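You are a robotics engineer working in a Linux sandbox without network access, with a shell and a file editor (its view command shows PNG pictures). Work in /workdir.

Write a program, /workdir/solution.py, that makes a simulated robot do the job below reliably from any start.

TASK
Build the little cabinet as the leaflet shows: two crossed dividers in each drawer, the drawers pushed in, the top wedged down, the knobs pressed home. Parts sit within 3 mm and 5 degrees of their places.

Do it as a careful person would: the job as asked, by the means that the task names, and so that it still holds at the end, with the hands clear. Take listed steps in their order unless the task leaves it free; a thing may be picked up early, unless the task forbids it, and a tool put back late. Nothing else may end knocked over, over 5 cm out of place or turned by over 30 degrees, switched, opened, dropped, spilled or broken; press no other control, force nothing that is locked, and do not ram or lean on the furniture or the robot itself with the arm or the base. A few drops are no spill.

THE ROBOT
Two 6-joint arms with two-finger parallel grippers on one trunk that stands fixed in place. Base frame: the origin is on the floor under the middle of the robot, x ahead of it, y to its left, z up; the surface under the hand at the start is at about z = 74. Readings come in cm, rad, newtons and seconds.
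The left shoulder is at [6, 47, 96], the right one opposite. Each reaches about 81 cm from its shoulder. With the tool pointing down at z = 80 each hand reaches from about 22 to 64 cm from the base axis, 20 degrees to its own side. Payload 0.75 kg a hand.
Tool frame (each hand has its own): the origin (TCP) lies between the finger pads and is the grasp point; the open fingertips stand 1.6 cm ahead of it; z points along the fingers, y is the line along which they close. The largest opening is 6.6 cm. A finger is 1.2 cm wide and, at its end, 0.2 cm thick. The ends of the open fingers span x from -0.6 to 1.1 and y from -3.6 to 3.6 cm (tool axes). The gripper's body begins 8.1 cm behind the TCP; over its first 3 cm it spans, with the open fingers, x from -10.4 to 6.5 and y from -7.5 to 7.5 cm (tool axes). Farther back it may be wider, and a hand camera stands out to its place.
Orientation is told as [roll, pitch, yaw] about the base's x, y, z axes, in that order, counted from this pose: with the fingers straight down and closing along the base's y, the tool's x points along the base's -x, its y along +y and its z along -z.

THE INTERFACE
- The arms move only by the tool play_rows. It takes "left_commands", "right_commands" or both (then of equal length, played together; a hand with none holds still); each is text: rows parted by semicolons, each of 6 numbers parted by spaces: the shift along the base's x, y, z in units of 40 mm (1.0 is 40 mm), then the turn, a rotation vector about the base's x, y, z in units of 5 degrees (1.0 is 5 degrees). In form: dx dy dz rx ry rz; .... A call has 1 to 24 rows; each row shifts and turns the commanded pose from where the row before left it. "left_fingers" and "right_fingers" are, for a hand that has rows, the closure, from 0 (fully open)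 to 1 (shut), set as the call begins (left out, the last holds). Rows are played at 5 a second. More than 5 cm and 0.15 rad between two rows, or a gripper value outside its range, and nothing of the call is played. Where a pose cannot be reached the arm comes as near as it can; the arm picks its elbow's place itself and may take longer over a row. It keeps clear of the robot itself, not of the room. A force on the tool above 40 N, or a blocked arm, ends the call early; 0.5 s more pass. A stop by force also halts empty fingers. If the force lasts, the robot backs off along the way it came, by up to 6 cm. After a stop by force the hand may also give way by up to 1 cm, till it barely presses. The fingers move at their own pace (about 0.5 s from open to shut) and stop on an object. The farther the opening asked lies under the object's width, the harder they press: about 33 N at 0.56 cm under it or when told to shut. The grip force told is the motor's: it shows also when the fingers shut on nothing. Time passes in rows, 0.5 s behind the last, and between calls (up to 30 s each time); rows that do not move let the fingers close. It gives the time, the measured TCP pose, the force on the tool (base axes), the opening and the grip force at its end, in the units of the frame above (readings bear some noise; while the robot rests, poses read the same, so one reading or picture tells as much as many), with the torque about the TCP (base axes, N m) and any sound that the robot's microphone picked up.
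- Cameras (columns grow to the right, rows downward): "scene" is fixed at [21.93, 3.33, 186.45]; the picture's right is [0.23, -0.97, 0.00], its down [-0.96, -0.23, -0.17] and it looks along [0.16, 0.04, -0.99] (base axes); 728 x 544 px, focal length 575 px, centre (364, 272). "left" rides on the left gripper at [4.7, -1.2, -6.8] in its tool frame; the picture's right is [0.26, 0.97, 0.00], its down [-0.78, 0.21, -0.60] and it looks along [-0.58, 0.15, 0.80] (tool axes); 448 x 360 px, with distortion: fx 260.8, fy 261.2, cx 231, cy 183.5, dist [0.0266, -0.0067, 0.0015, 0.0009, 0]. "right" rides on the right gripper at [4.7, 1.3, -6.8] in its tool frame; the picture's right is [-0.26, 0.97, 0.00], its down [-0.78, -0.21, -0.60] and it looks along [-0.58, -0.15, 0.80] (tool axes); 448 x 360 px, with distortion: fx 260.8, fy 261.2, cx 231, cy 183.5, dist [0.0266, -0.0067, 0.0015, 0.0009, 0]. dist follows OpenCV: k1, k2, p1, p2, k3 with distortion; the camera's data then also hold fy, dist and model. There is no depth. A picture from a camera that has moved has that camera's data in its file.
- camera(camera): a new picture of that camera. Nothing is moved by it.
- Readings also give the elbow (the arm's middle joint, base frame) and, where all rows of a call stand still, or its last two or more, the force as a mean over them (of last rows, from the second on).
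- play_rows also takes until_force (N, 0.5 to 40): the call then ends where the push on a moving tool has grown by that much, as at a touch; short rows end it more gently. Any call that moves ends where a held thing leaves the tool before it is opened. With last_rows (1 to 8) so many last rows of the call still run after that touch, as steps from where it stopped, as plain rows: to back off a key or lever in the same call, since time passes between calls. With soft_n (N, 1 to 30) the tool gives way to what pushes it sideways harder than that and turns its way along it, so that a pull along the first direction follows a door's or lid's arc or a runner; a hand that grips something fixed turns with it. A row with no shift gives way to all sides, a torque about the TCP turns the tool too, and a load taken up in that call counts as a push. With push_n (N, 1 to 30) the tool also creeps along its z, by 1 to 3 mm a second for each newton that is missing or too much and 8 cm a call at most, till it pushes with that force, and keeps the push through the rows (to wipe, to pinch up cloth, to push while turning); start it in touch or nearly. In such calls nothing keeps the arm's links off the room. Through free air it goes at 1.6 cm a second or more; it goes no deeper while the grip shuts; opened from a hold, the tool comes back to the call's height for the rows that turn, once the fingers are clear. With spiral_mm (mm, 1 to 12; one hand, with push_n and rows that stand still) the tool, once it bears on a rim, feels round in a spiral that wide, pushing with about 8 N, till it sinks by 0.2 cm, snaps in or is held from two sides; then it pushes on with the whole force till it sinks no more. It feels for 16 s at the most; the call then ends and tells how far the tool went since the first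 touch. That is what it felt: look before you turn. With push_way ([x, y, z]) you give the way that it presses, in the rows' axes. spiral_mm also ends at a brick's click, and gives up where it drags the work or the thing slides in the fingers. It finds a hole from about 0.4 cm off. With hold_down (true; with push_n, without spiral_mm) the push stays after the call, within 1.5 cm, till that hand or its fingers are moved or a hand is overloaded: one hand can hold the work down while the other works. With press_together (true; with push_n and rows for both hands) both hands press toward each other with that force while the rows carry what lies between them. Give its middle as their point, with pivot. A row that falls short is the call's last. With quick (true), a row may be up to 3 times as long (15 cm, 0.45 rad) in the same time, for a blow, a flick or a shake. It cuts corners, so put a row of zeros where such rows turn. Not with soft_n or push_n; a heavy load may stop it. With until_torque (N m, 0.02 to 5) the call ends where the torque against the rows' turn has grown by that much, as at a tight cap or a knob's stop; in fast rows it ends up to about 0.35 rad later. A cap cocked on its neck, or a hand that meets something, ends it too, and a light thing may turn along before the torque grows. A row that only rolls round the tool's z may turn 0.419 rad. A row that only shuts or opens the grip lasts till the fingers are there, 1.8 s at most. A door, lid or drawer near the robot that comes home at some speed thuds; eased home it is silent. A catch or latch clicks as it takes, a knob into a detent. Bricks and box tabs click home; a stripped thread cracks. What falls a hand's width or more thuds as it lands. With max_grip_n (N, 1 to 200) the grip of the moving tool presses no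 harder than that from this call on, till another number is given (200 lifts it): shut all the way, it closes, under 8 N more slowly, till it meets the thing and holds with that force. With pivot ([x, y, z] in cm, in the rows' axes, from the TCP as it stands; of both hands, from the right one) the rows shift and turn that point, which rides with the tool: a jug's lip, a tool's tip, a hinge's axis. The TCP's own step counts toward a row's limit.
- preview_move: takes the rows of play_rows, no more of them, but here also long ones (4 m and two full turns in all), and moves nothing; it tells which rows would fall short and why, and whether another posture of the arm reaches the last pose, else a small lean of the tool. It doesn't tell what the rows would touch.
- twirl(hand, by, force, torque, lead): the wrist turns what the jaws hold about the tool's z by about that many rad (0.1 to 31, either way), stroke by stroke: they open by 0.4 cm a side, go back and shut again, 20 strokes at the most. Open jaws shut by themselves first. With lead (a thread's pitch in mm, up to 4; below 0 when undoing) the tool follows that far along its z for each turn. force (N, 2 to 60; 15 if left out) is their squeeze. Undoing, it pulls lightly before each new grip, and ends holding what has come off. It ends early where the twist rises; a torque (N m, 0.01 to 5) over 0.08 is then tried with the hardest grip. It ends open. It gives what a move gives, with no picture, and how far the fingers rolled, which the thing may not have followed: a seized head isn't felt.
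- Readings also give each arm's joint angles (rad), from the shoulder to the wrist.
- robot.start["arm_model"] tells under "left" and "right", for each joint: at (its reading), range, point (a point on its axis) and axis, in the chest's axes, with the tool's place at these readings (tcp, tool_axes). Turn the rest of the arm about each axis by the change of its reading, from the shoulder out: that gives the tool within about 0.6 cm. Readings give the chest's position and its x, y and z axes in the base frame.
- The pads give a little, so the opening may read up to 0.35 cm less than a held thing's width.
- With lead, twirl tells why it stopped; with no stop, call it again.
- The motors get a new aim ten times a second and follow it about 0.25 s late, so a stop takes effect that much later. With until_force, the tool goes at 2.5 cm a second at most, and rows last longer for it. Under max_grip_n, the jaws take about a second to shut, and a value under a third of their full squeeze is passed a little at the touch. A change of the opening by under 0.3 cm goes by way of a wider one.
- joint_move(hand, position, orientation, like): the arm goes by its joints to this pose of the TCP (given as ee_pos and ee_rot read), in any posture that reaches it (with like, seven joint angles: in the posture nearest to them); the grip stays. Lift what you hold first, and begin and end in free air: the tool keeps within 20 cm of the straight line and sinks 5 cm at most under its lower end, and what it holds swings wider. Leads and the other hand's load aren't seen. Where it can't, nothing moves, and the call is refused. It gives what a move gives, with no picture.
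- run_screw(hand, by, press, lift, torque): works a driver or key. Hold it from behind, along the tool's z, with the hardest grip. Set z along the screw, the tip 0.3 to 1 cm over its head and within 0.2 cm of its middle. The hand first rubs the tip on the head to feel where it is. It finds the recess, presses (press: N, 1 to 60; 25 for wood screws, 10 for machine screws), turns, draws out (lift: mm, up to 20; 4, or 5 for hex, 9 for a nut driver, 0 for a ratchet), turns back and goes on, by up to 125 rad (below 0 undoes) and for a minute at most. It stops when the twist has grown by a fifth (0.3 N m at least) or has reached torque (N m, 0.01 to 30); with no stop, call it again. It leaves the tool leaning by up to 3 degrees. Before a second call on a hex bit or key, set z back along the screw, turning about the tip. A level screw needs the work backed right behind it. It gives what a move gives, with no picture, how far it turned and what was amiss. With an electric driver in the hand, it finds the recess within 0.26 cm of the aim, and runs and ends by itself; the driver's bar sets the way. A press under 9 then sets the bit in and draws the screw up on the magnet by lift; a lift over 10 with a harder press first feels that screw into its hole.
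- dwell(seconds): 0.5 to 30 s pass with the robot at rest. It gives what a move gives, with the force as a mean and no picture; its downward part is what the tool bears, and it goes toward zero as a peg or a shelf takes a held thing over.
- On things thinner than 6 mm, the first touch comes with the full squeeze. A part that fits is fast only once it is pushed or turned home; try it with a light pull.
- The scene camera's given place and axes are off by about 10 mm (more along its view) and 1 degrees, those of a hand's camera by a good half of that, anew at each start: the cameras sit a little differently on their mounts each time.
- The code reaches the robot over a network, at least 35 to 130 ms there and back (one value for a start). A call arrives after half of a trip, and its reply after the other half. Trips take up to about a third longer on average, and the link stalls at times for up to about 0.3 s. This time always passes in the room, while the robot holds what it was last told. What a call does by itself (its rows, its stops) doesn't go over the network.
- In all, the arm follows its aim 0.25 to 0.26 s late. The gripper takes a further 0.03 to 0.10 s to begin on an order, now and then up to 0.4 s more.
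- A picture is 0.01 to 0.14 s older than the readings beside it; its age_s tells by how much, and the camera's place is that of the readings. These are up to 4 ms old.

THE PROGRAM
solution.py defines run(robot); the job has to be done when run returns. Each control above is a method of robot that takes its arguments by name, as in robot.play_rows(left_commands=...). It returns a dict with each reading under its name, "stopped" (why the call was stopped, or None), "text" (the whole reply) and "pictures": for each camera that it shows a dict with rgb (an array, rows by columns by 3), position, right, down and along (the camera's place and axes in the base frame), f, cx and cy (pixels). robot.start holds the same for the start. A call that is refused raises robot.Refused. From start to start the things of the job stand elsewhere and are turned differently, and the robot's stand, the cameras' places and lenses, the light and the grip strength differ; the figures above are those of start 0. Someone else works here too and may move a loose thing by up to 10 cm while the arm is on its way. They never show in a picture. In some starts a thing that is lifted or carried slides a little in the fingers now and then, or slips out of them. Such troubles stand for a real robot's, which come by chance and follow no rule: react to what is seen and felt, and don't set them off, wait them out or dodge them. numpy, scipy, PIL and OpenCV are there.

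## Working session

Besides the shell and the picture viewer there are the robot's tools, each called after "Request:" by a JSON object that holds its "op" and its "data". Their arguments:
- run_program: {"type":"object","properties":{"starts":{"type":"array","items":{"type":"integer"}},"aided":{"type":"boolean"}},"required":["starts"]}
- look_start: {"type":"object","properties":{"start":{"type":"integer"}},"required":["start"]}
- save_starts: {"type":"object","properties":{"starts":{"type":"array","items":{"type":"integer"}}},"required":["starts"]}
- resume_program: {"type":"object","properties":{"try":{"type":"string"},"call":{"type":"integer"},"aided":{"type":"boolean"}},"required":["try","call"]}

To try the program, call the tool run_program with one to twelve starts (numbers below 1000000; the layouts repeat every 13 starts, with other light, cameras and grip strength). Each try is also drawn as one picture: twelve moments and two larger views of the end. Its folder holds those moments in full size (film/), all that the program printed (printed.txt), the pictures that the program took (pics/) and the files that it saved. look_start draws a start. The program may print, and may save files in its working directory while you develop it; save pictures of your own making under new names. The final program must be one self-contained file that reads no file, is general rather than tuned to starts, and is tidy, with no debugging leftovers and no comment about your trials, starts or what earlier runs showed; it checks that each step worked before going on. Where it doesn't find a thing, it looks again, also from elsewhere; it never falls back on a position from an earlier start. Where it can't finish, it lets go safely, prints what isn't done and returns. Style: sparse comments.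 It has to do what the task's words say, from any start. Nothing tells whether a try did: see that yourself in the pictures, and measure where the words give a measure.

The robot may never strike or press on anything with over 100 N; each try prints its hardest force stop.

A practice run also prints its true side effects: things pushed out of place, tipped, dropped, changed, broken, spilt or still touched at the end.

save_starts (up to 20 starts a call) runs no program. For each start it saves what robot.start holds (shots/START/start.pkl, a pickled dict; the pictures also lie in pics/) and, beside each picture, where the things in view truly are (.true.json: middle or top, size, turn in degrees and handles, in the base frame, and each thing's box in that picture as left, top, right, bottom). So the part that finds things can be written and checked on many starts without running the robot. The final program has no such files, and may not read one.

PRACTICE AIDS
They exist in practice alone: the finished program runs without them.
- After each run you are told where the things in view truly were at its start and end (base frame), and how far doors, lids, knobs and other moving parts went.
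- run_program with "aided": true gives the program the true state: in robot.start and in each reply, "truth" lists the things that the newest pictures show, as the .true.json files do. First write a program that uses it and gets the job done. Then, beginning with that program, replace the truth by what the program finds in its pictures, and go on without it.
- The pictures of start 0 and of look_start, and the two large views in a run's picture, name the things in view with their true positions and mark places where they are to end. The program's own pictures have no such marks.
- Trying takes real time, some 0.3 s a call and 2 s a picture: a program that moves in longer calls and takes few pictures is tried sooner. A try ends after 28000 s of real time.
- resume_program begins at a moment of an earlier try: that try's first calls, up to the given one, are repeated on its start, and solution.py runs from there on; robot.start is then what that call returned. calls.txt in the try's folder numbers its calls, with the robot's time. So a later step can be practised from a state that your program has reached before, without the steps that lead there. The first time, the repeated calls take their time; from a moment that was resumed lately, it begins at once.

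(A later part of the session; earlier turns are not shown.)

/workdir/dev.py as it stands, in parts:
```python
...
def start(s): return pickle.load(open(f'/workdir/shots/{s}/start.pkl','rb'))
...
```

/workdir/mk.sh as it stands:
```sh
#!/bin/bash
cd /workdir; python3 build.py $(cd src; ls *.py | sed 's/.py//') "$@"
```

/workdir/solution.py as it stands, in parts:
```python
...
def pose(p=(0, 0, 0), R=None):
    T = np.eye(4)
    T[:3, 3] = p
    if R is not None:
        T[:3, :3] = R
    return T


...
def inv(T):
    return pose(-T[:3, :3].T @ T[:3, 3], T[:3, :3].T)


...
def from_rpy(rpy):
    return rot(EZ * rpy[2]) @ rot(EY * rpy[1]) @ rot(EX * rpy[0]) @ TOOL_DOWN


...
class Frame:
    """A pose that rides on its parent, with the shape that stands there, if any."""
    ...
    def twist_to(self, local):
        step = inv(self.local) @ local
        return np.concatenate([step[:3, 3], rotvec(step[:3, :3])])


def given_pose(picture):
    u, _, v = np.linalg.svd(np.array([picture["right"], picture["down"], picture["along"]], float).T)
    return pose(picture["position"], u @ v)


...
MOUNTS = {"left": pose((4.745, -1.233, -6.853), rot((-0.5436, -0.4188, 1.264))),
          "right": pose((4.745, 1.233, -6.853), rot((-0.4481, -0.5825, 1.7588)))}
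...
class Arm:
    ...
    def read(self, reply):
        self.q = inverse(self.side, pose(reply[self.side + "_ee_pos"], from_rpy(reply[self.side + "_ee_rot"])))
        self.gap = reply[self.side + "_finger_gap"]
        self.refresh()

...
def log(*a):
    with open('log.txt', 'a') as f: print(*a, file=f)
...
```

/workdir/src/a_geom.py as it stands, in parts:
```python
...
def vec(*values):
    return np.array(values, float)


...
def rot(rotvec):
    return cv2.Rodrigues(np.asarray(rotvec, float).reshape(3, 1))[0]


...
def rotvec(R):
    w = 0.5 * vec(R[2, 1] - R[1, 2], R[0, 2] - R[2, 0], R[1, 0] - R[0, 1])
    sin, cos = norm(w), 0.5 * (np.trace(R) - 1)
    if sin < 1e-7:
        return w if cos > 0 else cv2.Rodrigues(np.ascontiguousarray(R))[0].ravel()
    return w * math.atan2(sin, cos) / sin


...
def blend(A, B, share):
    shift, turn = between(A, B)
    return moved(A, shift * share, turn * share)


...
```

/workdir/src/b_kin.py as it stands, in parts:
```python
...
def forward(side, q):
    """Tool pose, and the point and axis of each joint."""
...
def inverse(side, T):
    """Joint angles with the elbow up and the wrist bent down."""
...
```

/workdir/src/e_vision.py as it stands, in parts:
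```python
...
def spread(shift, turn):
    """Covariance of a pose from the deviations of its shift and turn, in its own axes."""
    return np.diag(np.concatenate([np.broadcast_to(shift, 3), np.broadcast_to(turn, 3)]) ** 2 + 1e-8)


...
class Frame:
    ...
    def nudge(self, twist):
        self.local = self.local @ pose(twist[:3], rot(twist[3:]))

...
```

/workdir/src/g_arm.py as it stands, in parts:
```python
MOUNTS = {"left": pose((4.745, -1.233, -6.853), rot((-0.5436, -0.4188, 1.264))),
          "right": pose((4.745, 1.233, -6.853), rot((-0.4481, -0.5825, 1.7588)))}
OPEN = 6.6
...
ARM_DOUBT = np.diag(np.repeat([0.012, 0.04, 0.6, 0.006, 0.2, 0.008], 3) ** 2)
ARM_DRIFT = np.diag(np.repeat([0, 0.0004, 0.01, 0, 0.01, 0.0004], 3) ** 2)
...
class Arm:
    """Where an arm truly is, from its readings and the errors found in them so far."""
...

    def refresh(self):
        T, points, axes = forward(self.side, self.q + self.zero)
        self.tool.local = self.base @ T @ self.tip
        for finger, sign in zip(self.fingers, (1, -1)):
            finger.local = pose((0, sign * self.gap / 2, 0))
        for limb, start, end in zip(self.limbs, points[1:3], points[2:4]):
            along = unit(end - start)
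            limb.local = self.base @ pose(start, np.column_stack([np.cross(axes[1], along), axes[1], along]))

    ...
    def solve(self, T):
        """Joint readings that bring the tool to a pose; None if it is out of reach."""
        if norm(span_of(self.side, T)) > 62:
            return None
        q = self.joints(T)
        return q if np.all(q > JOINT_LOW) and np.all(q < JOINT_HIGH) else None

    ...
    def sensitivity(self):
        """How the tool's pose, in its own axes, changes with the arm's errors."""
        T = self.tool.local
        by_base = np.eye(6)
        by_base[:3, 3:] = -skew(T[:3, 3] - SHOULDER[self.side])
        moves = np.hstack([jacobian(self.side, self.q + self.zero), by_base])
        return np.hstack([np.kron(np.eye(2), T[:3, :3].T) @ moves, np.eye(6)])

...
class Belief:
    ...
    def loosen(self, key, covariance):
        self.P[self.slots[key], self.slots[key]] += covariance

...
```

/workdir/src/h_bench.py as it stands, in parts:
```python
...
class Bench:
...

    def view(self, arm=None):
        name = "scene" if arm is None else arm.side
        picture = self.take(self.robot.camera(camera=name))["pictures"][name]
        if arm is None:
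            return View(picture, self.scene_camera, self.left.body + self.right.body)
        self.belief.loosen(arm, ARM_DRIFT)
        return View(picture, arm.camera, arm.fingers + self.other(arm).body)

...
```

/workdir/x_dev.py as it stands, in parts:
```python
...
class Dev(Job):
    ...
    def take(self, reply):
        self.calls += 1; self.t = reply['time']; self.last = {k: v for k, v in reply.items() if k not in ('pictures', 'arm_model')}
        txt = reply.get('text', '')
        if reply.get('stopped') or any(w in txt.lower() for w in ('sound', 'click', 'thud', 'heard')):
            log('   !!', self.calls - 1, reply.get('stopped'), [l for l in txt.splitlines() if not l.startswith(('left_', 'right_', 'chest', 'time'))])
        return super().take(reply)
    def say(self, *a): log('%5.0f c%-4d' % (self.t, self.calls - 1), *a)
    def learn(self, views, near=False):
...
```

Request:
{"op": "run_program", "data": {"starts": [2,4,0]}}

```text
start 2: the program ran to its end; ended at 5 s after 3 calls; force stops 0; side effects: none; picture: runs/008_start2/film.png
truly, at the start (base frame, cm): cabinet foot middle [45.1, 6.9, 75.1], turned -82.0 degrees; cabinet side middle [51.3, -7.9, 83.7], turned -90.0 degrees; cabinet side middle [51.3, -14.1, 83.7], turned -90.0 degrees; cabinet back middle [51.3, -19.7, 81.0], turned 0.0 degrees; cabinet top middle [34.2, -15.9, 76.0], turned -87.0 degrees; tusk wedge middle [62.3, -24.1, 74.6], turned 17.0 degrees; tusk wedge middle [62.6, 10.8, 74.6], turned -61.0 degrees; drawer box middle [31.8, 26.3, 75.8], turned -81.0 degrees; long divider middle [30.6, 44.0, 76.1], turned -90.0 degrees; short divider middle [35.0, 44.0, 76.1], turned -90.0 degrees; drawer box middle [44.8, 25.9, 75.8], turned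 -86.0 degrees; long divider middle [39.6, 44.0, 76.1], turned -90.0 degrees; short divider middle [44.0, 44.0, 76.1], turned -90.0 degrees; drawer box middle [60.5, 27.6, 75.8], turned -91.0 degrees; long divider middle [48.6, 44.0, 76.1], turned -90.0 degrees; drawer knob middle [51.2, -41.8, 75.5], turned -105.0 degrees
truly, at the end (base frame, cm): cabinet foot middle [45.1, 6.9, 75.1], turned -82.0 degrees; cabinet side middle [51.3, -7.9, 83.7], turned -90.0 degrees; cabinet side middle [51.3, -14.1, 83.7], turned -90.0 degrees; cabinet back middle [51.3, -19.7, 81.0], turned 0.0 degrees; cabinet top middle [34.2, -15.9, 76.0], turned -87.0 degrees; tusk wedge middle [62.3, -24.1, 74.6], turned 17.0 degrees; tusk wedge middle [62.6, 10.8, 74.6], turned -61.0 degrees; drawer box middle [31.8, 26.3, 75.8], turned -81.0 degrees; long divider middle [30.6, 44.0, 76.1], turned -90.0 degrees; short divider middle [35.0, 44.0, 76.1], turned -90.0 degrees; drawer box middle [44.8, 25.9, 75.8], turned -86.0 degrees; long divider middle [39.6, 44.0, 76.1], turned -90.0 degrees; short divider middle [44.0, 44.0, 76.1], turned -90.0 degrees; drawer box middle [60.5, 27.6, 75.8], turned -91.0 degrees; long divider middle [48.6, 44.0, 76.1], turned -90.0 degrees; short divider middle [53.0, 44.0, 76.1], turned -90.0 degrees
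/workdir/runs/008_start2 True
begin CRASH  1669, in begin
    view = self.find_large_parts()
  File "solution.py", line 1273, in find_large_parts
    view, nearly_square = self.view(), range(-20, 21, 5)
                          ~~~~~~~~~^^
  File "solution.py", line 1059, in view
    picture = self.take(self.robot.camera(camera=name))["pictures"][name]
              ~~~~~~~~~^^^^^^^^^^^^^^^^^^^^^^^^^^^^^^^^
  File "solution.py", line 1717, in take
    self.calls += 1; self.t = reply['time']; self.last = {k: v for k, v in reply.items() if k not in ('pictures', 'arm_model')}
                              ~~~~~^^^^^^^^
KeyError: 'time'

start 4: the program ran to its end; ended at 4 s after 3 calls; force stops 0; side effects: none; picture: runs/008_start4/film.png
truly, at the start (base frame, cm): cabinet foot middle [42.3, 7.9, 75.1], turned 63.0 degrees; cabinet side middle [51.3, -7.9, 83.7], turned -90.0 degrees; cabinet side middle [51.3, -14.1, 83.7], turned -90.0 degrees; cabinet back middle [51.3, -19.7, 81.0], turned 0.0 degrees; cabinet top middle [34.1, -15.0, 76.0], turned -90.0 degrees; tusk wedge middle [65.7, -19.2, 74.6], turned -130.0 degrees; tusk wedge middle [56.9, 3.7, 74.6], turned 7.0 degrees; drawer box middle [31.7, 29.1, 75.8], turned -96.0 degrees; long divider middle [30.6, 44.0, 76.1], turned -90.0 degrees; short divider middle [35.0, 44.0, 76.1], turned -90.0 degrees; drawer box middle [45.0, 27.7, 75.8], turned -89.0 degrees; long divider middle [39.6, 44.0, 76.1], turned -90.0 degrees; short divider middle [44.0, 44.0, 76.1], turned -90.0 degrees; drawer box middle [58.2, 27.5, 75.8], turned -90.0 degrees; long divider middle [48.6, 44.0, 76.1], turned -90.0 degrees; short divider middle [53.0, 44.0, 76.1], turned -90.0 degrees
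truly, at the end (base frame, cm): cabinet foot middle [42.3, 7.9, 75.1], turned 63.0 degrees; cabinet side middle [51.3, -7.9, 83.7], turned -90.0 degrees; cabinet side middle [51.3, -14.1, 83.7], turned -90.0 degrees; cabinet back middle [51.3, -19.7, 81.0], turned 0.0 degrees; cabinet top middle [34.1, -15.0, 76.0], turned -90.0 degrees; tusk wedge middle [65.7, -19.2, 74.6], turned -130.0 degrees; tusk wedge middle [56.9, 3.7, 74.6], turned 7.0 degrees; drawer box middle [31.7, 29.1, 75.8], turned -96.0 degrees; long divider middle [30.6, 44.0, 76.1], turned -90.0 degrees; short divider middle [35.0, 44.0, 76.1], turned -90.0 degrees; drawer box middle [45.0, 27.7, 75.8], turned -89.0 degrees; long divider middle [39.6, 44.0, 76.1], turned -90.0 degrees; short divider middle [44.0, 44.0, 76.1], turned -90.0 degrees; drawer box middle [58.2, 27.5, 75.8], turned -90.0 degrees; long divider middle [48.6, 44.0, 76.1], turned -90.0 degrees; short divider middle [53.0, 44.0, 76.1], turned -90.0 degrees
/workdir/runs/008_start4 True
begin CRASH  1669, in begin
    view = self.find_large_parts()
  File "solution.py", line 1273, in find_large_parts
    view, nearly_square = self.view(), range(-20, 21, 5)
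                          ~~~~~~~~~^^
  File "solution.py", line 1059, in view
    picture = self.take(self.robot.camera(camera=name))["pictures"][name]
              ~~~~~~~~~^^^^^^^^^^^^^^^^^^^^^^^^^^^^^^^^
  File "solution.py", line 1717, in take
    self.calls += 1; self.t = reply['time']; self.last = {k: v for k, v in reply.items() if k not in ('pictures', 'arm_model')}
                              ~~~~~^^^^^^^^
KeyError: 'time'

start 0: the program ran to its end; ended at 4 s after 3 calls; force stops 0; side effects: none; picture: runs/008_start0/film.png
truly, at the start (base frame, cm): cabinet foot middle [51.0, 7.7, 75.1], turned 78.0 degrees; cabinet side middle [51.3, -7.9, 83.7], turned -90.0 degrees; cabinet side middle [51.3, -14.1, 83.7], turned -90.0 degrees; cabinet back middle [51.3, -19.7, 81.0], turned 0.0 degrees; cabinet top middle [33.0, -11.1, 76.0], turned -95.0 degrees; tusk wedge middle [54.0, -30.4, 74.6], turned -61.0 degrees; tusk wedge middle [47.3, -37.9, 74.6], turned -6.0 degrees; drawer box middle [32.4, 26.7, 75.8], turned -96.0 degrees; long divider middle [30.6, 44.0, 76.1], turned -90.0 degrees; short divider middle [35.0, 44.0, 76.1], turned -90.0 degrees; drawer box middle [44.5, 28.1, 75.8], turned -91.0 degrees; long divider middle [39.6, 44.0, 76.1], turned -90.0 degrees; short divider middle [44.0, 44.0, 76.1], turned -90.0 degrees; drawer box middle [56.5, 28.2, 75.8], turned -92.0 degrees; long divider middle [48.6, 44.0, 76.1], turned -90.0 degrees; short divider middle [53.0, 44.0, 76.1], turned -90.0 degrees
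truly, at the end (base frame, cm): cabinet foot middle [51.0, 7.7, 75.1], turned 78.0 degrees; cabinet side middle [51.3, -7.9, 83.7], turned -90.0 degrees; cabinet side middle [51.3, -14.1, 83.7], turned -90.0 degrees; cabinet back middle [51.3, -19.7, 81.0], turned 0.0 degrees; cabinet top middle [33.0, -11.1, 76.0], turned -95.0 degrees; tusk wedge middle [54.0, -30.4, 74.6], turned -61.0 degrees; tusk wedge middle [47.3, -37.9, 74.6], turned -6.0 degrees; drawer box middle [32.4, 26.7, 75.8], turned -96.0 degrees; long divider middle [30.6, 44.0, 76.1], turned -90.0 degrees; short divider middle [35.0, 44.0, 76.1], turned -90.0 degrees; drawer box middle [44.5, 28.1, 75.8], turned -91.0 degrees; long divider middle [39.6, 44.0, 76.1], turned -90.0 degrees; short divider middle [44.0, 44.0, 76.1], turned -90.0 degrees; drawer box middle [56.5, 28.2, 75.8], turned -92.0 degrees; long divider middle [48.6, 44.0, 76.1], turned -90.0 degrees; short divider middle [53.0, 44.0, 76.1], turned -90.0 degrees
/workdir/runs/008_start0 True
begin CRASH  1669, in begin
    view = self.find_large_parts()
  File "solution.py", line 1273, in find_large_parts
    view, nearly_square = self.view(), range(-20, 21, 5)
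                          ~~~~~~~~~^^
  File "solution.py", line 1059, in view
    picture = self.take(self.robot.camera(camera=name))["pictures"][name]
              ~~~~~~~~~^^^^^^^^^^^^^^^^^^^^^^^^^^^^^^^^
  File "solution.py", line 1717, in take
    self.calls += 1; self.t = reply['time']; self.last = {k: v for k, v in reply.items() if k not in ('pictures', 'arm_model')}
                              ~~~~~^^^^^^^^
KeyError: 'time'
```

```bash
cd /workdir && cat runs/006_start4/pics/000_left.json; echo; cat > t9.py <<'E'
exec(open('dev.py').read())
L,pic=pickle.load(open(f'/workdir/runs/006_start4/log.pkl','rb'))
for h,r,p,c in L[:30:3]:
    T=pose(r[h+'_ee_pos'],from_rpy(r[h+'_ee_rot']))
    M=inv(T)@given_pose(p);print(h,Frame(MOUNTS[h]).twist_to(M)*[10,10,10,1e3,1e3,1e3],p['age_s'])
print({k:v for k,v in p.items() if k!='rgb'});print(r[h+'_ee_pos'],r[h+'_ee_rot'],r[h+'_joint angles'])
for s in range(4):
    r=start(s)
    for h in('left','right'):
        T=pose(r[h+'_ee_pos'],from_rpy(r[h+'_ee_rot']));M=inv(T)@given_pose(r['pictures'][h]);print(s,h,Frame(MOUNTS[h]).twist_to(M)*[10,10,10,1e3,1e3,1e3])
E
python3 t9.py; wc -l src/*.py solution.py
```

```text
{"position": [30.94, 26.94, 112.92], "right": [-0.2524, 0.9675, 0.014], "down": [0.7858, 0.1966, 0.5866], "along": [0.5647, 0.1591, -0.8098], "f": 260.8, "cx": 231.0, "cy": 183.5, "fy": 261.2, "dist": [0.0266, -0.0067, 0.0015, 0.0009, 0], "model": "radial", "age_s": 0.045}
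left [ 0.016 -0.614 -0.462  1.996  1.374  1.844] 0.025
left [-0.181  0.091  0.224 -1.611  0.398 -0.145] 0.032
left [-0.191  0.062 -0.116 -1.798  0.425  0.801] 0.017
left [-0.524 -0.113  0.046  2.518  1.065  1.569] 0.025
left [-0.29  -0.178 -0.134  0.387 -2.816  2.223] 0.035
left [ 0.301 -0.137  0.194 -0.383  0.623  1.142] 0.049
left [-0.297  0.158 -0.064  1.378  1.187  2.004] 0.017
left [ 0.064 -0.447 -0.015 -0.926  2.199  2.033] 0.049
left [-0.69  -0.252 -0.543  0.796 -1.929 -1.628] 0.031
left [ 0.366 -0.441  0.248 -1.542  0.927  0.462] 0.048
{'position': array([ 25.42,  24.48, 101.38]), 'right': array([-0.444,  0.894,  0.052]), 'down': array([0.791, 0.364, 0.491]), 'along': array([ 0.42 ,  0.259, -0.87 ]), 'f': 260.8, 'cx': 231.0, 'cy': 183.5, 'fy': 261.2, 'dist': array([ 0.027, -0.007,  0.002,  0.001,  0.   ]), 'model': 'radial', 'age_s': 0.048}
[28.88, 26.55, 94.01] [0.017, 0.136, 0.206] [0.668, -0.023, 0.0, 2.018, 0.099, 1.25, 0.836]
0 left [-0.679 -0.124 -0.175  1.874  0.266 -1.185]
0 right [ 0.472 -0.343 -0.867  1.4    1.944 -1.56 ]
1 left [ 0.251 -0.095  0.189  1.703 -2.405 -1.097]
1 right [ 0.125  0.157  0.534  0.686 -2.849 -1.3  ]
2 left [ 0.098  0.236  0.051 -2.446  0.494 -1.717]
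2 right [-0.217  0.055  0.345 -1.166  1.861  1.257]
3 left [ 0.115 -0.041  0.179  0.127  0.978  0.355]
3 right [-0.233 -0.043  0.307  0.313  0.133  0.216]
   108 src/a_geom.py
    43 src/b_kin.py
   142 src/c_shape.py
    74 src/d_parts.py
   293 src/e_vision.py
   139 src/f_find.py
   146 src/g_arm.py
   265 src/h_bench.py
   110 src/i_survey.py
   104 src/j_plan.py
   166 src/k_hands.py
    61 src/l_job.py
  1809 solution.py
  3460 total
```

```bash
cd /workdir && cat old/k1.py old/k3.py; ls v/*.pkl *.pkl /tmp/*.pkl 2>/dev/null; cat > t9.py <<'E'
exec(open('dev.py').read())
L,pic=pickle.load(open(f'/workdir/runs/006_start4/log.pkl','rb'))
S={'left':vec(-1,1,1,-1,1,-1),'right':np.ones(6)}
A=[];B=[];C=[]
for h,r,p,c in L:
    T=pose(r[h+'_ee_pos'],from_rpy(r[h+'_ee_rot']))
    P=given_pose(p)@inv(MOUNTS[h])
    q=np.array(r[h+'_joint angles'])[[0,1,3,4,5,6]]*S[h]
    F=forward(h,q)[0]
    k=[10,10,10,1e3,1e3,1e3]
    A.append(Frame(T).twist_to(P)*k);B.append(Frame(T).twist_to(F)*k);C.append(Frame(P).twist_to(F)*k)
for n,X in(('read-pic',A),('read-joints',B),('pic-joints',C)): print(n,np.mean(X,0),np.std(X,0))
E
python3 t9.py
```

```text
exec(open('dev.py').read())
MOUNT={'left':pose((4.745,-1.233,-6.853),rot([-0.5436,-0.4188,1.264])),'right':pose((4.745,1.233,-6.853),rot([-0.4481,-0.5825,1.7588]))}
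def toolT(r,h): return pose(r[h+'_ee_pos'],from_rpy(r[h+'_ee_rot']))
def fingers(tool,gap): return [Frame(pose((0,sg*gap/2,0)),tool,FINGERS[sg]) for sg in (1,-1)]
for s in (4,2,10):
  log,scene=pickle.load(open(f'runs/006_start{s}/log.pkl','rb'))
  W=true_world(s);views=[];data=[];ims=[]
  for h in ('left','right'):
    L=[l for l in log if l[0]==h]
    cam=Frame(MOUNT[h].copy());F=fingers(None,6.6)
    t=time.time()
    f=Fit([View(l[2],cam) for l in L[:4]],F,[],{cam:spread(0.6,0.007)}).search()
    print(s,h,'mount',*between(MOUNT[h],cam.local),[f.match(x) for x in F],time.time()-t)
    last=np.zeros(6)
    for h,r,p,cmd in L:
        T0=toolT(r,h);q=inverse(h,T0,0);J=jacobian(h,q)
        tool=Frame(T0.copy());c=Frame(cam.local,tool);v=View(p,c,fingers(tool,6.6))
        Jl=np.kron(np.eye(2),T0[:3,:3].T)@J
        tool.nudge(Jl@last)
        t=time.time()
        first=not np.any(last)
        f=Fit([v],W,W,{tool:Jl@np.diag([.04]*6 if first else [.015]*6)**2@Jl.T+spread(0.4,0.01)}).search(count=6 if first else 3,tries=10000 if first else 2500)
        n=sum(x[1] for x in f.support.values());m=sum(x[0]*x[1] for x in f.support.values())/max(n,1)
        if m>0.55: last=np.linalg.solve(J.T@np.diag([1,1,1,900,900,900])@J+np.eye(6)*30,J.T@np.diag([1,1,1,900,900,900])@np.r_[between(T0,tool.T)])
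        if s==4: print(np.r_[between(T0,tool.T)],last,n,round(m,2),round(time.time()-t,2))
        if m>0.55: views.append(v);data.append((h,r,cmd,tool,cam.local))
        else: ims.append(draw(v,W,sc=1))
  free={d[3]:spread(1,0.05) for d in data}
  for w in W:
    free[w]=on_table(0.04,0.006) if w.parent is None else spread(0.05,0.02)
  f=Fit(views,W,W,free,step=8).refine((3,2,2))
  print(len(data),[(w.name,np.round(f.match(w),2)) for w in W])
  pickle.dump([(h,r,cmd,tool.T,m,f.covariance[6*i:6*i+6,6*i:6*i+6]) for i,(h,r,cmd,tool,m) in enumerate(data)],open(f'v/kin{s}.pkl','wb'))
  if ims: grid(ims[:8],4,f'v/bad{s}.png')
exec(open('dev.py').read())
def toolT(r,h): return pose(r[h+'_ee_pos'],from_rpy(r[h+'_ee_rot']))
def grav(h,q):
    T,P,A=forward(h,q)
    ms=[(0.8,0.5*(P[1]+P[2])+0.15*(P[2]-P[1]),1),(0.73,0.5*(P[2]+P[3]),2),(0.95,apply(T,[-0.8,0,-11]),5)]
    return np.array([sum(m*9.81*np.cross(c-P[j],-EZ)@A[j]/100 for m,c,k in ms if k>=j) for j in range(6)])
def skew(v): return np.array([[0,-v[2],v[1]],[v[2],0,-v[0]],[-v[1],v[0],0]])
def feats(h,q,sg,names):
    T,P,A=forward(h,q);J=jacobian(h,q);R=T[:3,:3];F=[];S=[]
    for n in names:
        if n=='off': F.append(J);S+=[.05]*6
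        if n=='base': F.append(np.block([[np.eye(3),-skew(T[:3,3]-SHOULDER[h])],[np.zeros((3,3)),np.eye(3)]]));S+=[1]*3+[.03]*3
        if n=='tool': F.append(np.kron(np.eye(2),R));S+=[.5]*3+[.03]*3
        if n=='grav': F.append(J*grav(h,q));S+=[.01]*6
        if n=='back': F.append(J*sg);S+=[.01]*6
        if n=='gsign': F.append(J*np.tanh(grav(h,q)/0.05));S+=[.01]*6
        if n=='gain': F.append(J*q);S+=[.02]*6
        if n=='sin': F+=[J*np.sin(q),J*np.cos(q)];S+=[.02]*12
        if n=='sin2': F+=[J*np.sin(2*q),J*np.cos(2*q)];S+=[.02]*12
        if n=='len': F.append(np.vstack([np.array([unit(P[2]-P[1]),unit(P[3]-P[2])]).T,np.zeros((3,2))]));S+=[.3]*2
    return np.hstack(F),np.array(S)
for names in (['off'],['off','base'],['off','tool'],['off','grav'],['off','back'],['off','gain'],['off','sin'],['off','sin2'],['off','base','tool'],['off','base','tool','grav'],['off','base','tool','back'],['off','base','tool','gain'],['off','base','tool','sin'],['off','base','tool','grav','back','gain']):
  out=[];TH=[]
  for s in (4,2,10):
    D=pickle.load(open(f'v/kin{s}.pkl','rb'))
    for h in ('left','right'):
      rows=[];ql=None
      for hh,r,cmd,T,m,C in D:
        if hh!=h: continue
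        T0=toolT(r,h);q=inverse(h,T0,0);sg=np.sign(q-ql) if ql is not None else 0*q;ql=q
        F,S=feats(h,q,sg,names);B=np.kron(np.eye(2),T[:3,:3]);C=B@C@B.T+spread(0.05,0.001)
        rows.append((F,np.r_[between(T0,T)],np.linalg.inv(C),q,T))
      H=sum(F.T@W@F for F,e,W,*_ in rows)+np.diag(1/S**2);g=sum(F.T@W@e for F,e,W,*_ in rows)
      th=np.linalg.solve(H,g)
      res=np.array([e-F@np.linalg.solve(H-F.T@W@F,g-F.T@W@e) for F,e,W,*_ in rows])
      out.append((np.sqrt(np.mean(res[:,:3]**2))*10,np.sqrt(np.mean(res[:,3:]**2))*1000));TH.append(th)
  print(names,np.round(np.array(out).T.ravel(),1))
print(np.array(TH).T)
/tmp/k001.pkl
v/T.pkl
v/finger.pkl
v/kin10.pkl
v/kin2.pkl
v/kin4.pkl
read-pic [ 0.015 -0.087  0.046 -1.071 -0.405  0.607] [0.399 0.327 0.184 1.213 1.416 1.033]
read-joints [ 0.068  0.039  0.026  0.059  0.797 -0.329] [0.301 0.244 0.328 0.843 1.067 1.328]
pic-joints [ 0.053  0.127 -0.021  1.129  1.203 -0.935] [0.499 0.38  0.356 1.155 1.429 1.39 ]
```

```bash
cd /workdir && cat > t9.py <<'E'
exec(open('dev.py').read())
S={'left':vec(-1,1,1,-1,1,-1),'right':np.ones(6)}
def src(h,r,p,name):
    T=pose(r[h+'_ee_pos'],from_rpy(r[h+'_ee_rot']))
    P=given_pose(p)@inv(MOUNTS[h])
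    F=forward(h,np.array(r[h+'_joint angles'])[[0,1,3,4,5,6]]*S[h])[0]
    return {'read':T,'pic':P,'joint':F,'r+j':blend(T,F,.5),'r+p':blend(T,P,.5),'all':blend(blend(T,F,.5),P,1/3),'rpos+jrot':pose(T[:3,3],F[:3,:3])}[name]
for name in('read','pic','joint','r+j','r+p','all','rpos+jrot'):
  out=[]
  for s in (4,2,10):
    D=pickle.load(open(f'v/kin{s}.pkl','rb'));L=pickle.load(open(f'/workdir/runs/006_start{s}/log.pkl','rb'))[0]
    for h in ('left','right'):
      rows=[]
      for hh,r,cmd,T,m,C in D:
        if hh!=h: continue
        p=[l[2] for l in L if l[0]==h and l[1]['time']==r['time']][0]
        T0=src(h,r,p,name);a=Arm(h);a.q=inverse(h,T0);a.refresh()
        rows.append((a.sensitivity(),Frame(T0).twist_to(T),np.linalg.inv(C+spread(0.03,0.001))))
      H=sum(F.T@W@F for F,e,W in rows)+np.linalg.inv(ARM_DOUBT);g=sum(F.T@W@e for F,e,W in rows)
      res=np.array([e-F@np.linalg.solve(H-F.T@W@F,g-F.T@W@e) for F,e,W in rows])
      out.append((np.sqrt(np.mean(res[:,:3]**2))*10,np.sqrt(np.mean(res[:,3:]**2))*1000))
  print(name,np.round(np.array(out).T.ravel(),2),np.mean(out,0))
E
python3 t9.py
```

```text
read [0.28 0.33 0.3  0.39 0.27 0.42 1.14 1.19 1.62 1.15 1.74 1.86] [0.332 1.452]
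pic [0.3  0.35 0.21 0.34 0.18 0.36 1.19 1.07 0.97 0.87 0.58 1.26] [0.288 0.991]
joint [0.37 0.41 0.4  0.42 0.38 0.5  1.16 1.44 1.66 1.39 1.87 1.88] [0.413 1.565]
r+j [0.29 0.33 0.32 0.38 0.29 0.44 1.03 1.2  1.53 1.18 1.71 1.8 ] [0.341 1.408]
r+p [0.27 0.33 0.2  0.34 0.19 0.37 1.06 1.06 1.09 0.89 0.98 1.44] [0.281 1.087]
all [0.27 0.31 0.23 0.34 0.22 0.39 1.   1.11 1.18 0.98 1.2  1.53] [0.296 1.167]
rpos+jrot [0.28 0.33 0.29 0.39 0.26 0.44 1.15 1.38 1.63 1.35 1.86 1.89] [0.332 1.542]
```

```bash
cd /workdir && cat > t9.py <<'E'
exec(open('dev.py').read())
for h in('left','right'):
    A=[]
    for s in (4,2,10):
        for hh,r,p,c in pickle.load(open(f'/workdir/runs/006_start{s}/log.pkl','rb'))[0]:
            if hh==h: A.append(Frame(MOUNTS[h]).twist_to(inv(pose(r[h+'_ee_pos'],from_rpy(r[h+'_ee_rot'])))@given_pose(p)))
    for s in range(13):
        r=start(s);A.append(Frame(MOUNTS[h]).twist_to(inv(pose(r[h+'_ee_pos'],from_rpy(r[h+'_ee_rot'])))@given_pose(r['pictures'][h])))
    F=Frame(MOUNTS[h]);F.nudge(np.mean(A,0));print(h,len(A),np.round(F.place,3).tolist(),np.round(rotvec(F.T[:3,:3]),4).tolist(),np.std(A,0)*1e3)
E
python3 t9.py
```

```text
left 103 [4.75, -1.251, -6.842] [-0.5442, -0.4183, 1.2642] [37.714 32.455 29.487  1.408  1.581  1.832]
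right 103 [4.755, 1.245, -6.847] [-0.4491, -0.5826, 1.7588] [45.217 38.587 33.627  1.226  1.037  1.341]
```

```bash
cd /workdir && python3 - <<'E'
p='/workdir/src/g_arm.py';s=open(p).read()
s=s.replace('pose((4.745, -1.233, -6.853), rot((-0.5436, -0.4188, 1.264)))','pose((4.75, -1.25, -6.845), rot((-0.5442, -0.4183, 1.2642)))')
s=s.replace('pose((4.745, 1.233, -6.853), rot((-0.4481, -0.5825, 1.7588)))','pose((4.75, 1.25, -6.845), rot((-0.4491, -0.5826, 1.7588)))')
s=s.replace('''    def refresh(self):''','''    def read_picture(self, picture):
        self.q = inverse(self.side, given_pose(picture) @ inv(MOUNTS[self.side]))
        self.refresh()

    def refresh(self):''')
open(p,'w').write(s)
p='/workdir/src/h_bench.py';s=open(p).read()
s=s.replace('''self.take(self.robot.camera(camera=name))["pictures"][name]''','''self.robot.camera(camera=name)["pictures"][name]''')
s=s.replace('''        self.belief.loosen(arm, ARM_DRIFT)
''','''        arm.read_picture(picture)
        self.belief.loosen(arm, ARM_DRIFT)
''')
open(p,'w').write(s)
p='/workdir/x_dev.py';s=open(p).read()
s=s.replace('''    def say(self''','''    def view(self, arm=None):
        self.calls += 1
        return super().view(arm)
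    def say(self''')
open(p,'w').write(s)
E
./mk.sh x_dev.py x1.py
```

```text
1817 lines
```

Request:
{"op": "run_program", "data": {"starts": [2,4,0]}}

```text
start 2: the program ran to its end; ended at 186 s after 117 calls; force stops 0; side effects: none; picture: runs/009_start2/film.png
truly, at the start (base frame, cm): cabinet foot middle [45.1, 6.9, 75.1], turned -82.0 degrees; cabinet side middle [51.3, -7.9, 83.7], turned -90.0 degrees; cabinet side middle [51.3, -14.1, 83.7], turned -90.0 degrees; cabinet back middle [51.3, -19.7, 81.0], turned 0.0 degrees; cabinet top middle [34.2, -15.9, 76.0], turned -87.0 degrees; tusk wedge middle [62.3, -24.1, 74.6], turned 17.0 degrees; tusk wedge middle [62.6, 10.8, 74.6], turned -61.0 degrees; drawer box middle [31.8, 26.3, 75.8], turned -81.0 degrees; long divider middle [30.6, 44.0, 76.1], turned -90.0 degrees; short divider middle [35.0, 44.0, 76.1], turned -90.0 degrees; drawer box middle [44.8, 25.9, 75.8], turned -86.0 degrees; long divider middle [39.6, 44.0, 76.1], turned -90.0 degrees; short divider middle [44.0, 44.0, 76.1], turned -90.0 degrees; drawer box middle [60.5, 27.6, 75.8], turned -91.0 degrees; long divider middle [48.6, 44.0, 76.1], turned -90.0 degrees; drawer knob middle [51.2, -41.8, 75.5], turned -105.0 degrees
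truly, at the end (base frame, cm): cabinet foot middle [42.1, 6.0, 75.1], turned -91.0 degrees; cabinet side middle [42.2, 12.8, 83.7], turned -91.0 degrees; cabinet side middle [42.0, -0.9, 83.7], turned -91.0 degrees; cabinet back middle [51.3, -19.7, 81.0], turned 0.0 degrees; cabinet top middle [34.2, -15.9, 76.0], turned -87.0 degrees; tusk wedge middle [62.3, -24.1, 74.6], turned 17.0 degrees; tusk wedge middle [62.6, 10.8, 74.6], turned -61.0 degrees; drawer box middle [31.8, 26.3, 75.8], turned -81.0 degrees; long divider middle [30.6, 44.0, 76.1], turned -90.0 degrees; short divider middle [35.0, 44.0, 76.1], turned -90.0 degrees; drawer box middle [44.8, 25.9, 75.8], turned -86.0 degrees; long divider middle [39.6, 44.0, 76.1], turned -90.0 degrees; short divider middle [44.0, 44.0, 76.1], turned -90.0 degrees; drawer box middle [60.5, 27.6, 75.8], turned -91.0 degrees; long divider middle [48.6, 44.0, 76.1], turned -90.0 degrees; short divider middle [53.0, 44.0, 76.1], turned -90.0 degrees
/workdir/runs/009_start2 True
begin ok 5s; survey ok 56s; foot ok 21s; sideL ok 32s; sideR ok 57s;

start 4: the program ran to its end; ended at 152 s after 87 calls; force stops 0; side effects: none; picture: runs/009_start4/film.png
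truly, at the start (base frame, cm): cabinet foot middle [42.3, 7.9, 75.1], turned 63.0 degrees; cabinet side middle [51.3, -7.9, 83.7], turned -90.0 degrees; cabinet side middle [51.3, -14.1, 83.7], turned -90.0 degrees; cabinet back middle [51.3, -19.7, 81.0], turned 0.0 degrees; cabinet top middle [34.1, -15.0, 76.0], turned -90.0 degrees; tusk wedge middle [65.7, -19.2, 74.6], turned -130.0 degrees; tusk wedge middle [56.9, 3.7, 74.6], turned 7.0 degrees; drawer box middle [31.7, 29.1, 75.8], turned -96.0 degrees; long divider middle [30.6, 44.0, 76.1], turned -90.0 degrees; short divider middle [35.0, 44.0, 76.1], turned -90.0 degrees; drawer box middle [45.0, 27.7, 75.8], turned -89.0 degrees; long divider middle [39.6, 44.0, 76.1], turned -90.0 degrees; short divider middle [44.0, 44.0, 76.1], turned -90.0 degrees; drawer box middle [58.2, 27.5, 75.8], turned -90.0 degrees; long divider middle [48.6, 44.0, 76.1], turned -90.0 degrees; short divider middle [53.0, 44.0, 76.1], turned -90.0 degrees
truly, at the end (base frame, cm): cabinet foot middle [42.3, 7.9, 75.1], turned 63.0 degrees; cabinet side middle [51.3, -7.9, 83.7], turned -90.0 degrees; cabinet side middle [51.3, -14.1, 83.7], turned -90.0 degrees; cabinet back middle [51.3, -19.7, 81.0], turned 0.0 degrees; cabinet top middle [34.1, -15.0, 76.0], turned -90.0 degrees; tusk wedge middle [65.7, -19.2, 74.6], turned -130.0 degrees; tusk wedge middle [56.9, 3.7, 74.6], turned 7.0 degrees; drawer box middle [31.6, 29.4, 75.8], turned -96.0 degrees; long divider middle [31.9, 29.4, 75.9], turned -96.0 degrees; short divider middle [31.9, 29.4, 75.9], turned 174.0 degrees; drawer box middle [44.9, 27.6, 75.8], turned -89.0 degrees; long divider middle [45.3, 27.6, 75.9], turned -89.0 degrees; short divider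 middle [45.3, 27.6, 75.9], turned -178.0 degrees; drawer box middle [58.2, 27.5, 75.8], turned -90.0 degrees; long divider middle [48.6, 44.0, 76.1], turned -90.0 degrees; short divider middle [53.0, 44.0, 76.1], turned -90.0 degrees
/workdir/runs/009_start4 True
begin ok 4s; survey ok 48s; div ok 22s; div ok 29s; div ok 23s; div ok 27s;

start 0: the program ran to its end; ended at 218 s after 116 calls; force stops 0; side effects: none; picture: runs/009_start0/film.png
truly, at the start (base frame, cm): cabinet foot middle [51.0, 7.7, 75.1], turned 78.0 degrees; cabinet side middle [51.3, -7.9, 83.7], turned -90.0 degrees; cabinet side middle [51.3, -14.1, 83.7], turned -90.0 degrees; cabinet back middle [51.3, -19.7, 81.0], turned 0.0 degrees; cabinet top middle [33.0, -11.1, 76.0], turned -95.0 degrees; tusk wedge middle [54.0, -30.4, 74.6], turned -61.0 degrees; tusk wedge middle [47.3, -37.9, 74.6], turned -6.0 degrees; drawer box middle [32.4, 26.7, 75.8], turned -96.0 degrees; long divider middle [30.6, 44.0, 76.1], turned -90.0 degrees; short divider middle [35.0, 44.0, 76.1], turned -90.0 degrees; drawer box middle [44.5, 28.1, 75.8], turned -91.0 degrees; long divider middle [39.6, 44.0, 76.1], turned -90.0 degrees; short divider middle [44.0, 44.0, 76.1], turned -90.0 degrees; drawer box middle [56.5, 28.2, 75.8], turned -92.0 degrees; long divider middle [48.6, 44.0, 76.1], turned -90.0 degrees; short divider middle [53.0, 44.0, 76.1], turned -90.0 degrees
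truly, at the end (base frame, cm): cabinet foot middle [51.0, 7.7, 75.1], turned 78.0 degrees; cabinet side middle [51.3, -7.9, 83.7], turned -90.0 degrees; cabinet side middle [51.3, -14.1, 83.7], turned -90.0 degrees; cabinet back middle [51.3, -19.7, 81.0], turned 0.0 degrees; cabinet top middle [32.9, -11.1, 76.0], turned -95.0 degrees; tusk wedge middle [47.1, -33.1, 74.6], turned -88.0 degrees; tusk wedge middle [47.3, -37.9, 74.6], turned -6.0 degrees; drawer box middle [32.3, 26.8, 75.8], turned -95.0 degrees; long divider middle [30.6, 44.0, 76.1], turned -90.0 degrees; short divider middle [35.0, 44.0, 76.1], turned -90.0 degrees; drawer box middle [44.5, 28.1, 75.8], turned -91.0 degrees; long divider middle [39.6, 44.0, 76.1], turned -90.0 degrees; short divider middle [44.0, 44.0, 76.1], turned -90.0 degrees; drawer box middle [56.5, 28.2, 75.8], turned -92.0 degrees; long divider middle [48.6, 44.0, 76.1], turned -90.0 degrees; short divider middle [53.0, 44.0, 76.1], turned -90.0 degrees
/workdir/runs/009_start0 True
begin ok 4s; survey ok 66s; top ok 14s; drawer ok 17s;
```

```bash
cd /workdir && cut -c1-230 runs/009_start2/log.txt
```

```text
    0 c0    ===== begin
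    5 c3     look 1S 0.1s drawer 0.90(6.3) drawer 0.89(5.7) drawer 0.89(5.4) top 0.91(5.8) foot 0.93(5.5) panel_ra 0.88(5.0) left_sid 0.94(4.8) right_si 0.79(4.8) back 0.57(5.4) divider_ 0.84(6.8) long_div 0.94(6.8) short_di 0.97(
[(array([63.5 , 10.25]), np.float64(2.0943951023931953)), (array([ 45.75, -23.75]), None), (array([ 60.5, -33.5]), None), (array([ 63.5, -24.5]), np.float64(0.2617993877991494)), (array([ 53. , -42.5]), None)]
    5 c3    ===== survey
   12 c5     look 2R 1.0s top 0.87(13.4) foot 0.94(13.7) panel_ra 0.90(13.6) left_sid 0.66(13.5) right_si 0.82(13.3) back 0.17(13.3) block 0.48(13.1)
   17 c7     look 3R 0.8s drawer 0.83(1.0) drawer 0.83(1.0) drawer 0.74(1.1) top 0.90(0.8) foot 0.93(0.8) panel_ra 0.70(1.2) left_sid 0.77(1.5) divider_ 0.75(1.3) long_div 0.82(1.2) short_di 0.88(1.1) long_div 0.97(1.2) short_di 0
   23 c9     look 4R 0.3s top 0.83(0.5) foot 0.62(0.9) panel_ra 0.87(0.9) left_sid 0.78(0.8) right_si 0.66(1.2) back 0.78(3.0) block 0.53(1.0)
   30 c12    look 5R 0.2s top 0.85(1.8) foot 0.91(1.6) panel_ra 0.70(1.9) left_sid 0.87(1.8) right_si 0.85(1.9) block 0.59(2.0)
   39 c15    look 6R 0.1s drawer 0.71(3.0) top 0.84(2.1) panel_ra 0.59(2.5) left_sid 0.58(2.4) right_si 0.74(2.2) back 0.44(2.6)
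   44 c17    look 7L 0.7s drawer 0.89(3.1) drawer 0.81(3.4) drawer 0.75(3.6) foot 0.85(2.9) divider_ 0.76(3.9) short_di 0.87(3.6) long_div 0.87(3.8) short_di 0.90(3.8) long_div 0.82(3.8)
   47 c19    look 8L 0.6s drawer 0.92(0.3) drawer 0.94(0.2) drawer 0.69(0.4) top 0.80(0.4) foot 0.86(0.3) panel_ra 0.77(0.3) left_sid 0.78(0.3) right_si 0.58(0.3) back 0.37(0.3) block 0.53(0.4)
   54 c21    look 9L 0.2s drawer 0.80(2.6) drawer 0.74(2.7) divider_ 0.85(3.2) long_div 0.86(2.8) short_di 0.91(2.9) long_div 0.88(3.0) short_di 0.90(3.1) long_div 0.90(3.2) short_di 0.91(3.2)
   57 c23    look 10L 0.2s drawer 0.90(0.3) drawer 0.81(0.3) foot 0.80(0.3) divider_ 0.71(0.2) long_div 0.84(0.3)
   60 c25    look 11L 0.0s drawer 0.81(0.2) drawer 0.90(0.3) foot 0.68(0.2) divider_ 0.82(0.2)
left [ 0.19 -0.07 -0.27  0.03  2.06  2.01]
right [-0.67 -0.02 -0.24  3.38  1.2   0.92]
kind A [44.98  6.92 76.2 ]
   60 c25   ===== foot
   60 c25   GRASP foot left cost 1.21 lean 0 short 0.0 tip [ 0.    8.83 -1.3 ] z [ 0.  0. -1.] x [-1.  0.  0.]
   67 c27    look 12L 0.2s drawer 0.75(0.1) drawer 0.74(0.1) drawer 0.68(0.1) foot 0.73(0.5)
   73 c31     closed gap 1.91 grip 31.4
   74 c33    look 13L 0.2s drawer 0.43(0.2) drawer 0.70(0.2) drawer 0.69(0.2) foot 0.81(1.3)
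   74 c33      in hand mm [-0.3   0.09 -0.88] deg [-0.38  0.28 -0.06] gap 1.91
   76 c35    look 14L 0.1s drawer 0.91(0.1) drawer 0.64(0.1) drawer 0.84(0.1) foot 0.79(0.2)
   76 c35      in hand mm [-0.29  0.09 -0.91] deg [-0.42  0.3  -0.05] gap 1.91
   82 c41    look 15L 0.3s drawer 0.76(0.4) drawer 0.66(0.5) drawer 0.72(0.5) foot 0.75(1.2)
   82 c41   ===== sideL
   82 c41   GRASP left side left cost 1.82 lean 60 short 0.0 tip [ 0.   -0.87 14.4 ] z [ 0.   -0.87 -0.5 ] x [ 0.   -0.5   0.87]
   87 c43    look 16L 0.4s top 0.80(0.1) foot 0.69(0.2) panel_ra 0.63(0.1) left_sid 0.81(0.2) right_si 0.71(0.1) back 0.26(0.1) block 0.66(0.1)
   92 c46     closed gap 3.93 grip 31.4
   97 c49    look 17L 0.2s drawer 0.87(0.0) drawer 0.69(0.0) top 0.77(0.1) foot 0.74(0.1) panel_ra 0.90(0.1) left_sid 0.83(1.0) right_si 0.66(0.1) block 0.48(0.1)
   97 c49      in hand mm [-0.38  0.09  0.76] deg [-0.02  0.06 -0.13] gap 3.93
  104 c52    look 18R 0.2s drawer 0.72(0.1) drawer 0.58(0.1) drawer 0.56(0.2) foot 0.81(0.2) left_sid 0.65(1.1) divider_ 0.20(0.2) long_div 0.87(0.2) short_di 0.71(0.2) long_div 0.57(0.2) short_di 0.63(0.2)
  108 c56      lag 0.91 (depth 1.50) beside mm [-0.57  0.88  0.  ] turn deg [ 0.03  0.14 -0.04] F [ 0.2 -0.1  0.8] gap 3.93
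  108 c56      lag 0.91 (depth 1.50) beside mm [-0.57  0.88  0.  ] turn deg [ 0.03  0.14 -0.04] F [ 0.2 -0.1  0.8] gap 3.93
  110 c57      lag 0.03 (depth 1.50) beside mm [-0.41 -1.13  0.  ] turn deg [-0.38  0.06 -0.01] F [-0.9  0.9  4. ] gap 3.93
  113 c61    look 19L 0.2s drawer 0.90(0.1) drawer 0.74(0.1) top 0.77(0.1) foot 0.79(0.1) panel_ra 0.95(0.1) left_sid 0.83(0.8)
  113 c61   ===== sideR
  113 c61   GRASP right side right cost 0.54 lean 20 short 0.0 tip [ 0.34  0.   11.96] z [ 0.34  0.   -0.94] x [ 0.94 -0.    0.34]
  123 c64    look 20R 0.2s top 0.84(0.1) foot 0.51(0.1) panel_ra 0.98(0.1) left_sid 0.69(0.1) right_si 0.70(0.3) back 0.48(0.2)
  127 c66     closed gap 1.16 grip 30.5
  131 c69    look 21R 0.2s top 0.65(0.1) foot 0.92(0.2) panel_ra 0.72(0.1) left_sid 0.55(1.1) right_si 0.72(2.4)
  131 c69      in hand mm [-2.2  -0.04  0.88] deg [-0.06 -0.26  0.15] gap 1.16
  134 c71      lag 1.32 (depth 1.50) beside mm [0.72 0.81 0.  ] turn deg [ 0.16 -0.16 -0.11] F [-0.9  1.9  3. ] gap 1.16
  135 c73    look 22R 0.1s top 0.71(0.0) foot 0.87(0.1) panel_ra 0.74(0.0) left_sid 0.53(0.1) right_si 0.72(1.0)
  135 c73      in hand mm [-2.28 -0.09  0.88] deg [ 0.12 -0.56  0.17] gap 1.16
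  138 c76      lag 1.30 (depth 1.50) beside mm [0.76 0.7  0.  ] turn deg [ 0.21 -0.14 -0.04] F [-0.1  0.1  2.6] gap 1.16
  141 c79      lag 1.25 (depth 1.50) beside mm [0.29 0.09 0.  ] turn deg [ 0.1  -0.08 -0.19] F [-0.8 -1.   4.8] gap 1.16
  145 c83      lag 1.27 (depth 1.50) beside mm [0.71 0.54 0.  ] turn deg [ 0.16 -0.2  -0.06] F [-0.9  0.7  3.1] gap 1.16
  146 c85    look 23R 0.1s top 0.66(0.0) foot 0.97(0.1) panel_ra 0.70(0.0) left_sid 0.52(0.2) right_si 0.71(1.3)
  146 c85      in hand mm [-2.34 -0.11  0.87] deg [ 0.26 -0.97  0.17] gap 1.16
  150 c88      lag 1.48 (depth 1.50) beside mm [ 2.6  -0.27  0.  ] turn deg [ 0.2  -0.41  0.02] F [-0.3  1.5  7.7] gap 1.16
  154 c92      lag 1.50 (depth 1.50) beside mm [2.31 1.87 0.  ] turn deg [ 0.37 -0.53  0.31] F [-0.9  3.3  8.8] gap 1.17
  157 c96      lag 1.49 (depth 1.50) beside mm [ 1.13 -0.29  0.  ] turn deg [ 0.08 -0.36 -0.02] F [-0.9  1.3  3.7] gap 1.16
  158 c98    look 24R 0.1s top 0.71(0.0) foot 0.95(0.1) panel_ra 0.73(0.0) left_sid 0.54(0.2) right_si 0.50(2.9)
  158 c98      in hand mm [-2.01 -0.06  0.39] deg [-0.2  -2.11  0.21] gap 1.16
  161 c101     lag 1.50 (depth 1.50) beside mm [ 0.83 -0.04  0.  ] turn deg [ 0.2  -0.31 -0.1 ] F [-0.5  0.4  4.2] gap 1.16
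  165 c105     lag 1.11 (depth 1.50) beside mm [1.1  1.19 0.  ] turn deg [ 0.22 -0.33  0.27] F [0.8 1.  0.5] gap 1.16
  165 c105     lag 1.11 (depth 1.50) beside mm [1.1  1.19 0.  ] turn deg [ 0.22 -0.33  0.27] F [0.8 1.  0.5] gap 1.16
  166 c106     lag 0.04 (depth 1.50) beside mm [1.36 1.68 0.  ] turn deg [ 0.14 -0.18  0.07] F [-0.6  1.1  1.3] gap 1.16
  170 c110   look 25R 0.4s top 0.65(0.1) foot 0.84(0.2) panel_ra 0.61(0.1) left_sid 0.54(0.2) right_si 0.76(0.7)
```

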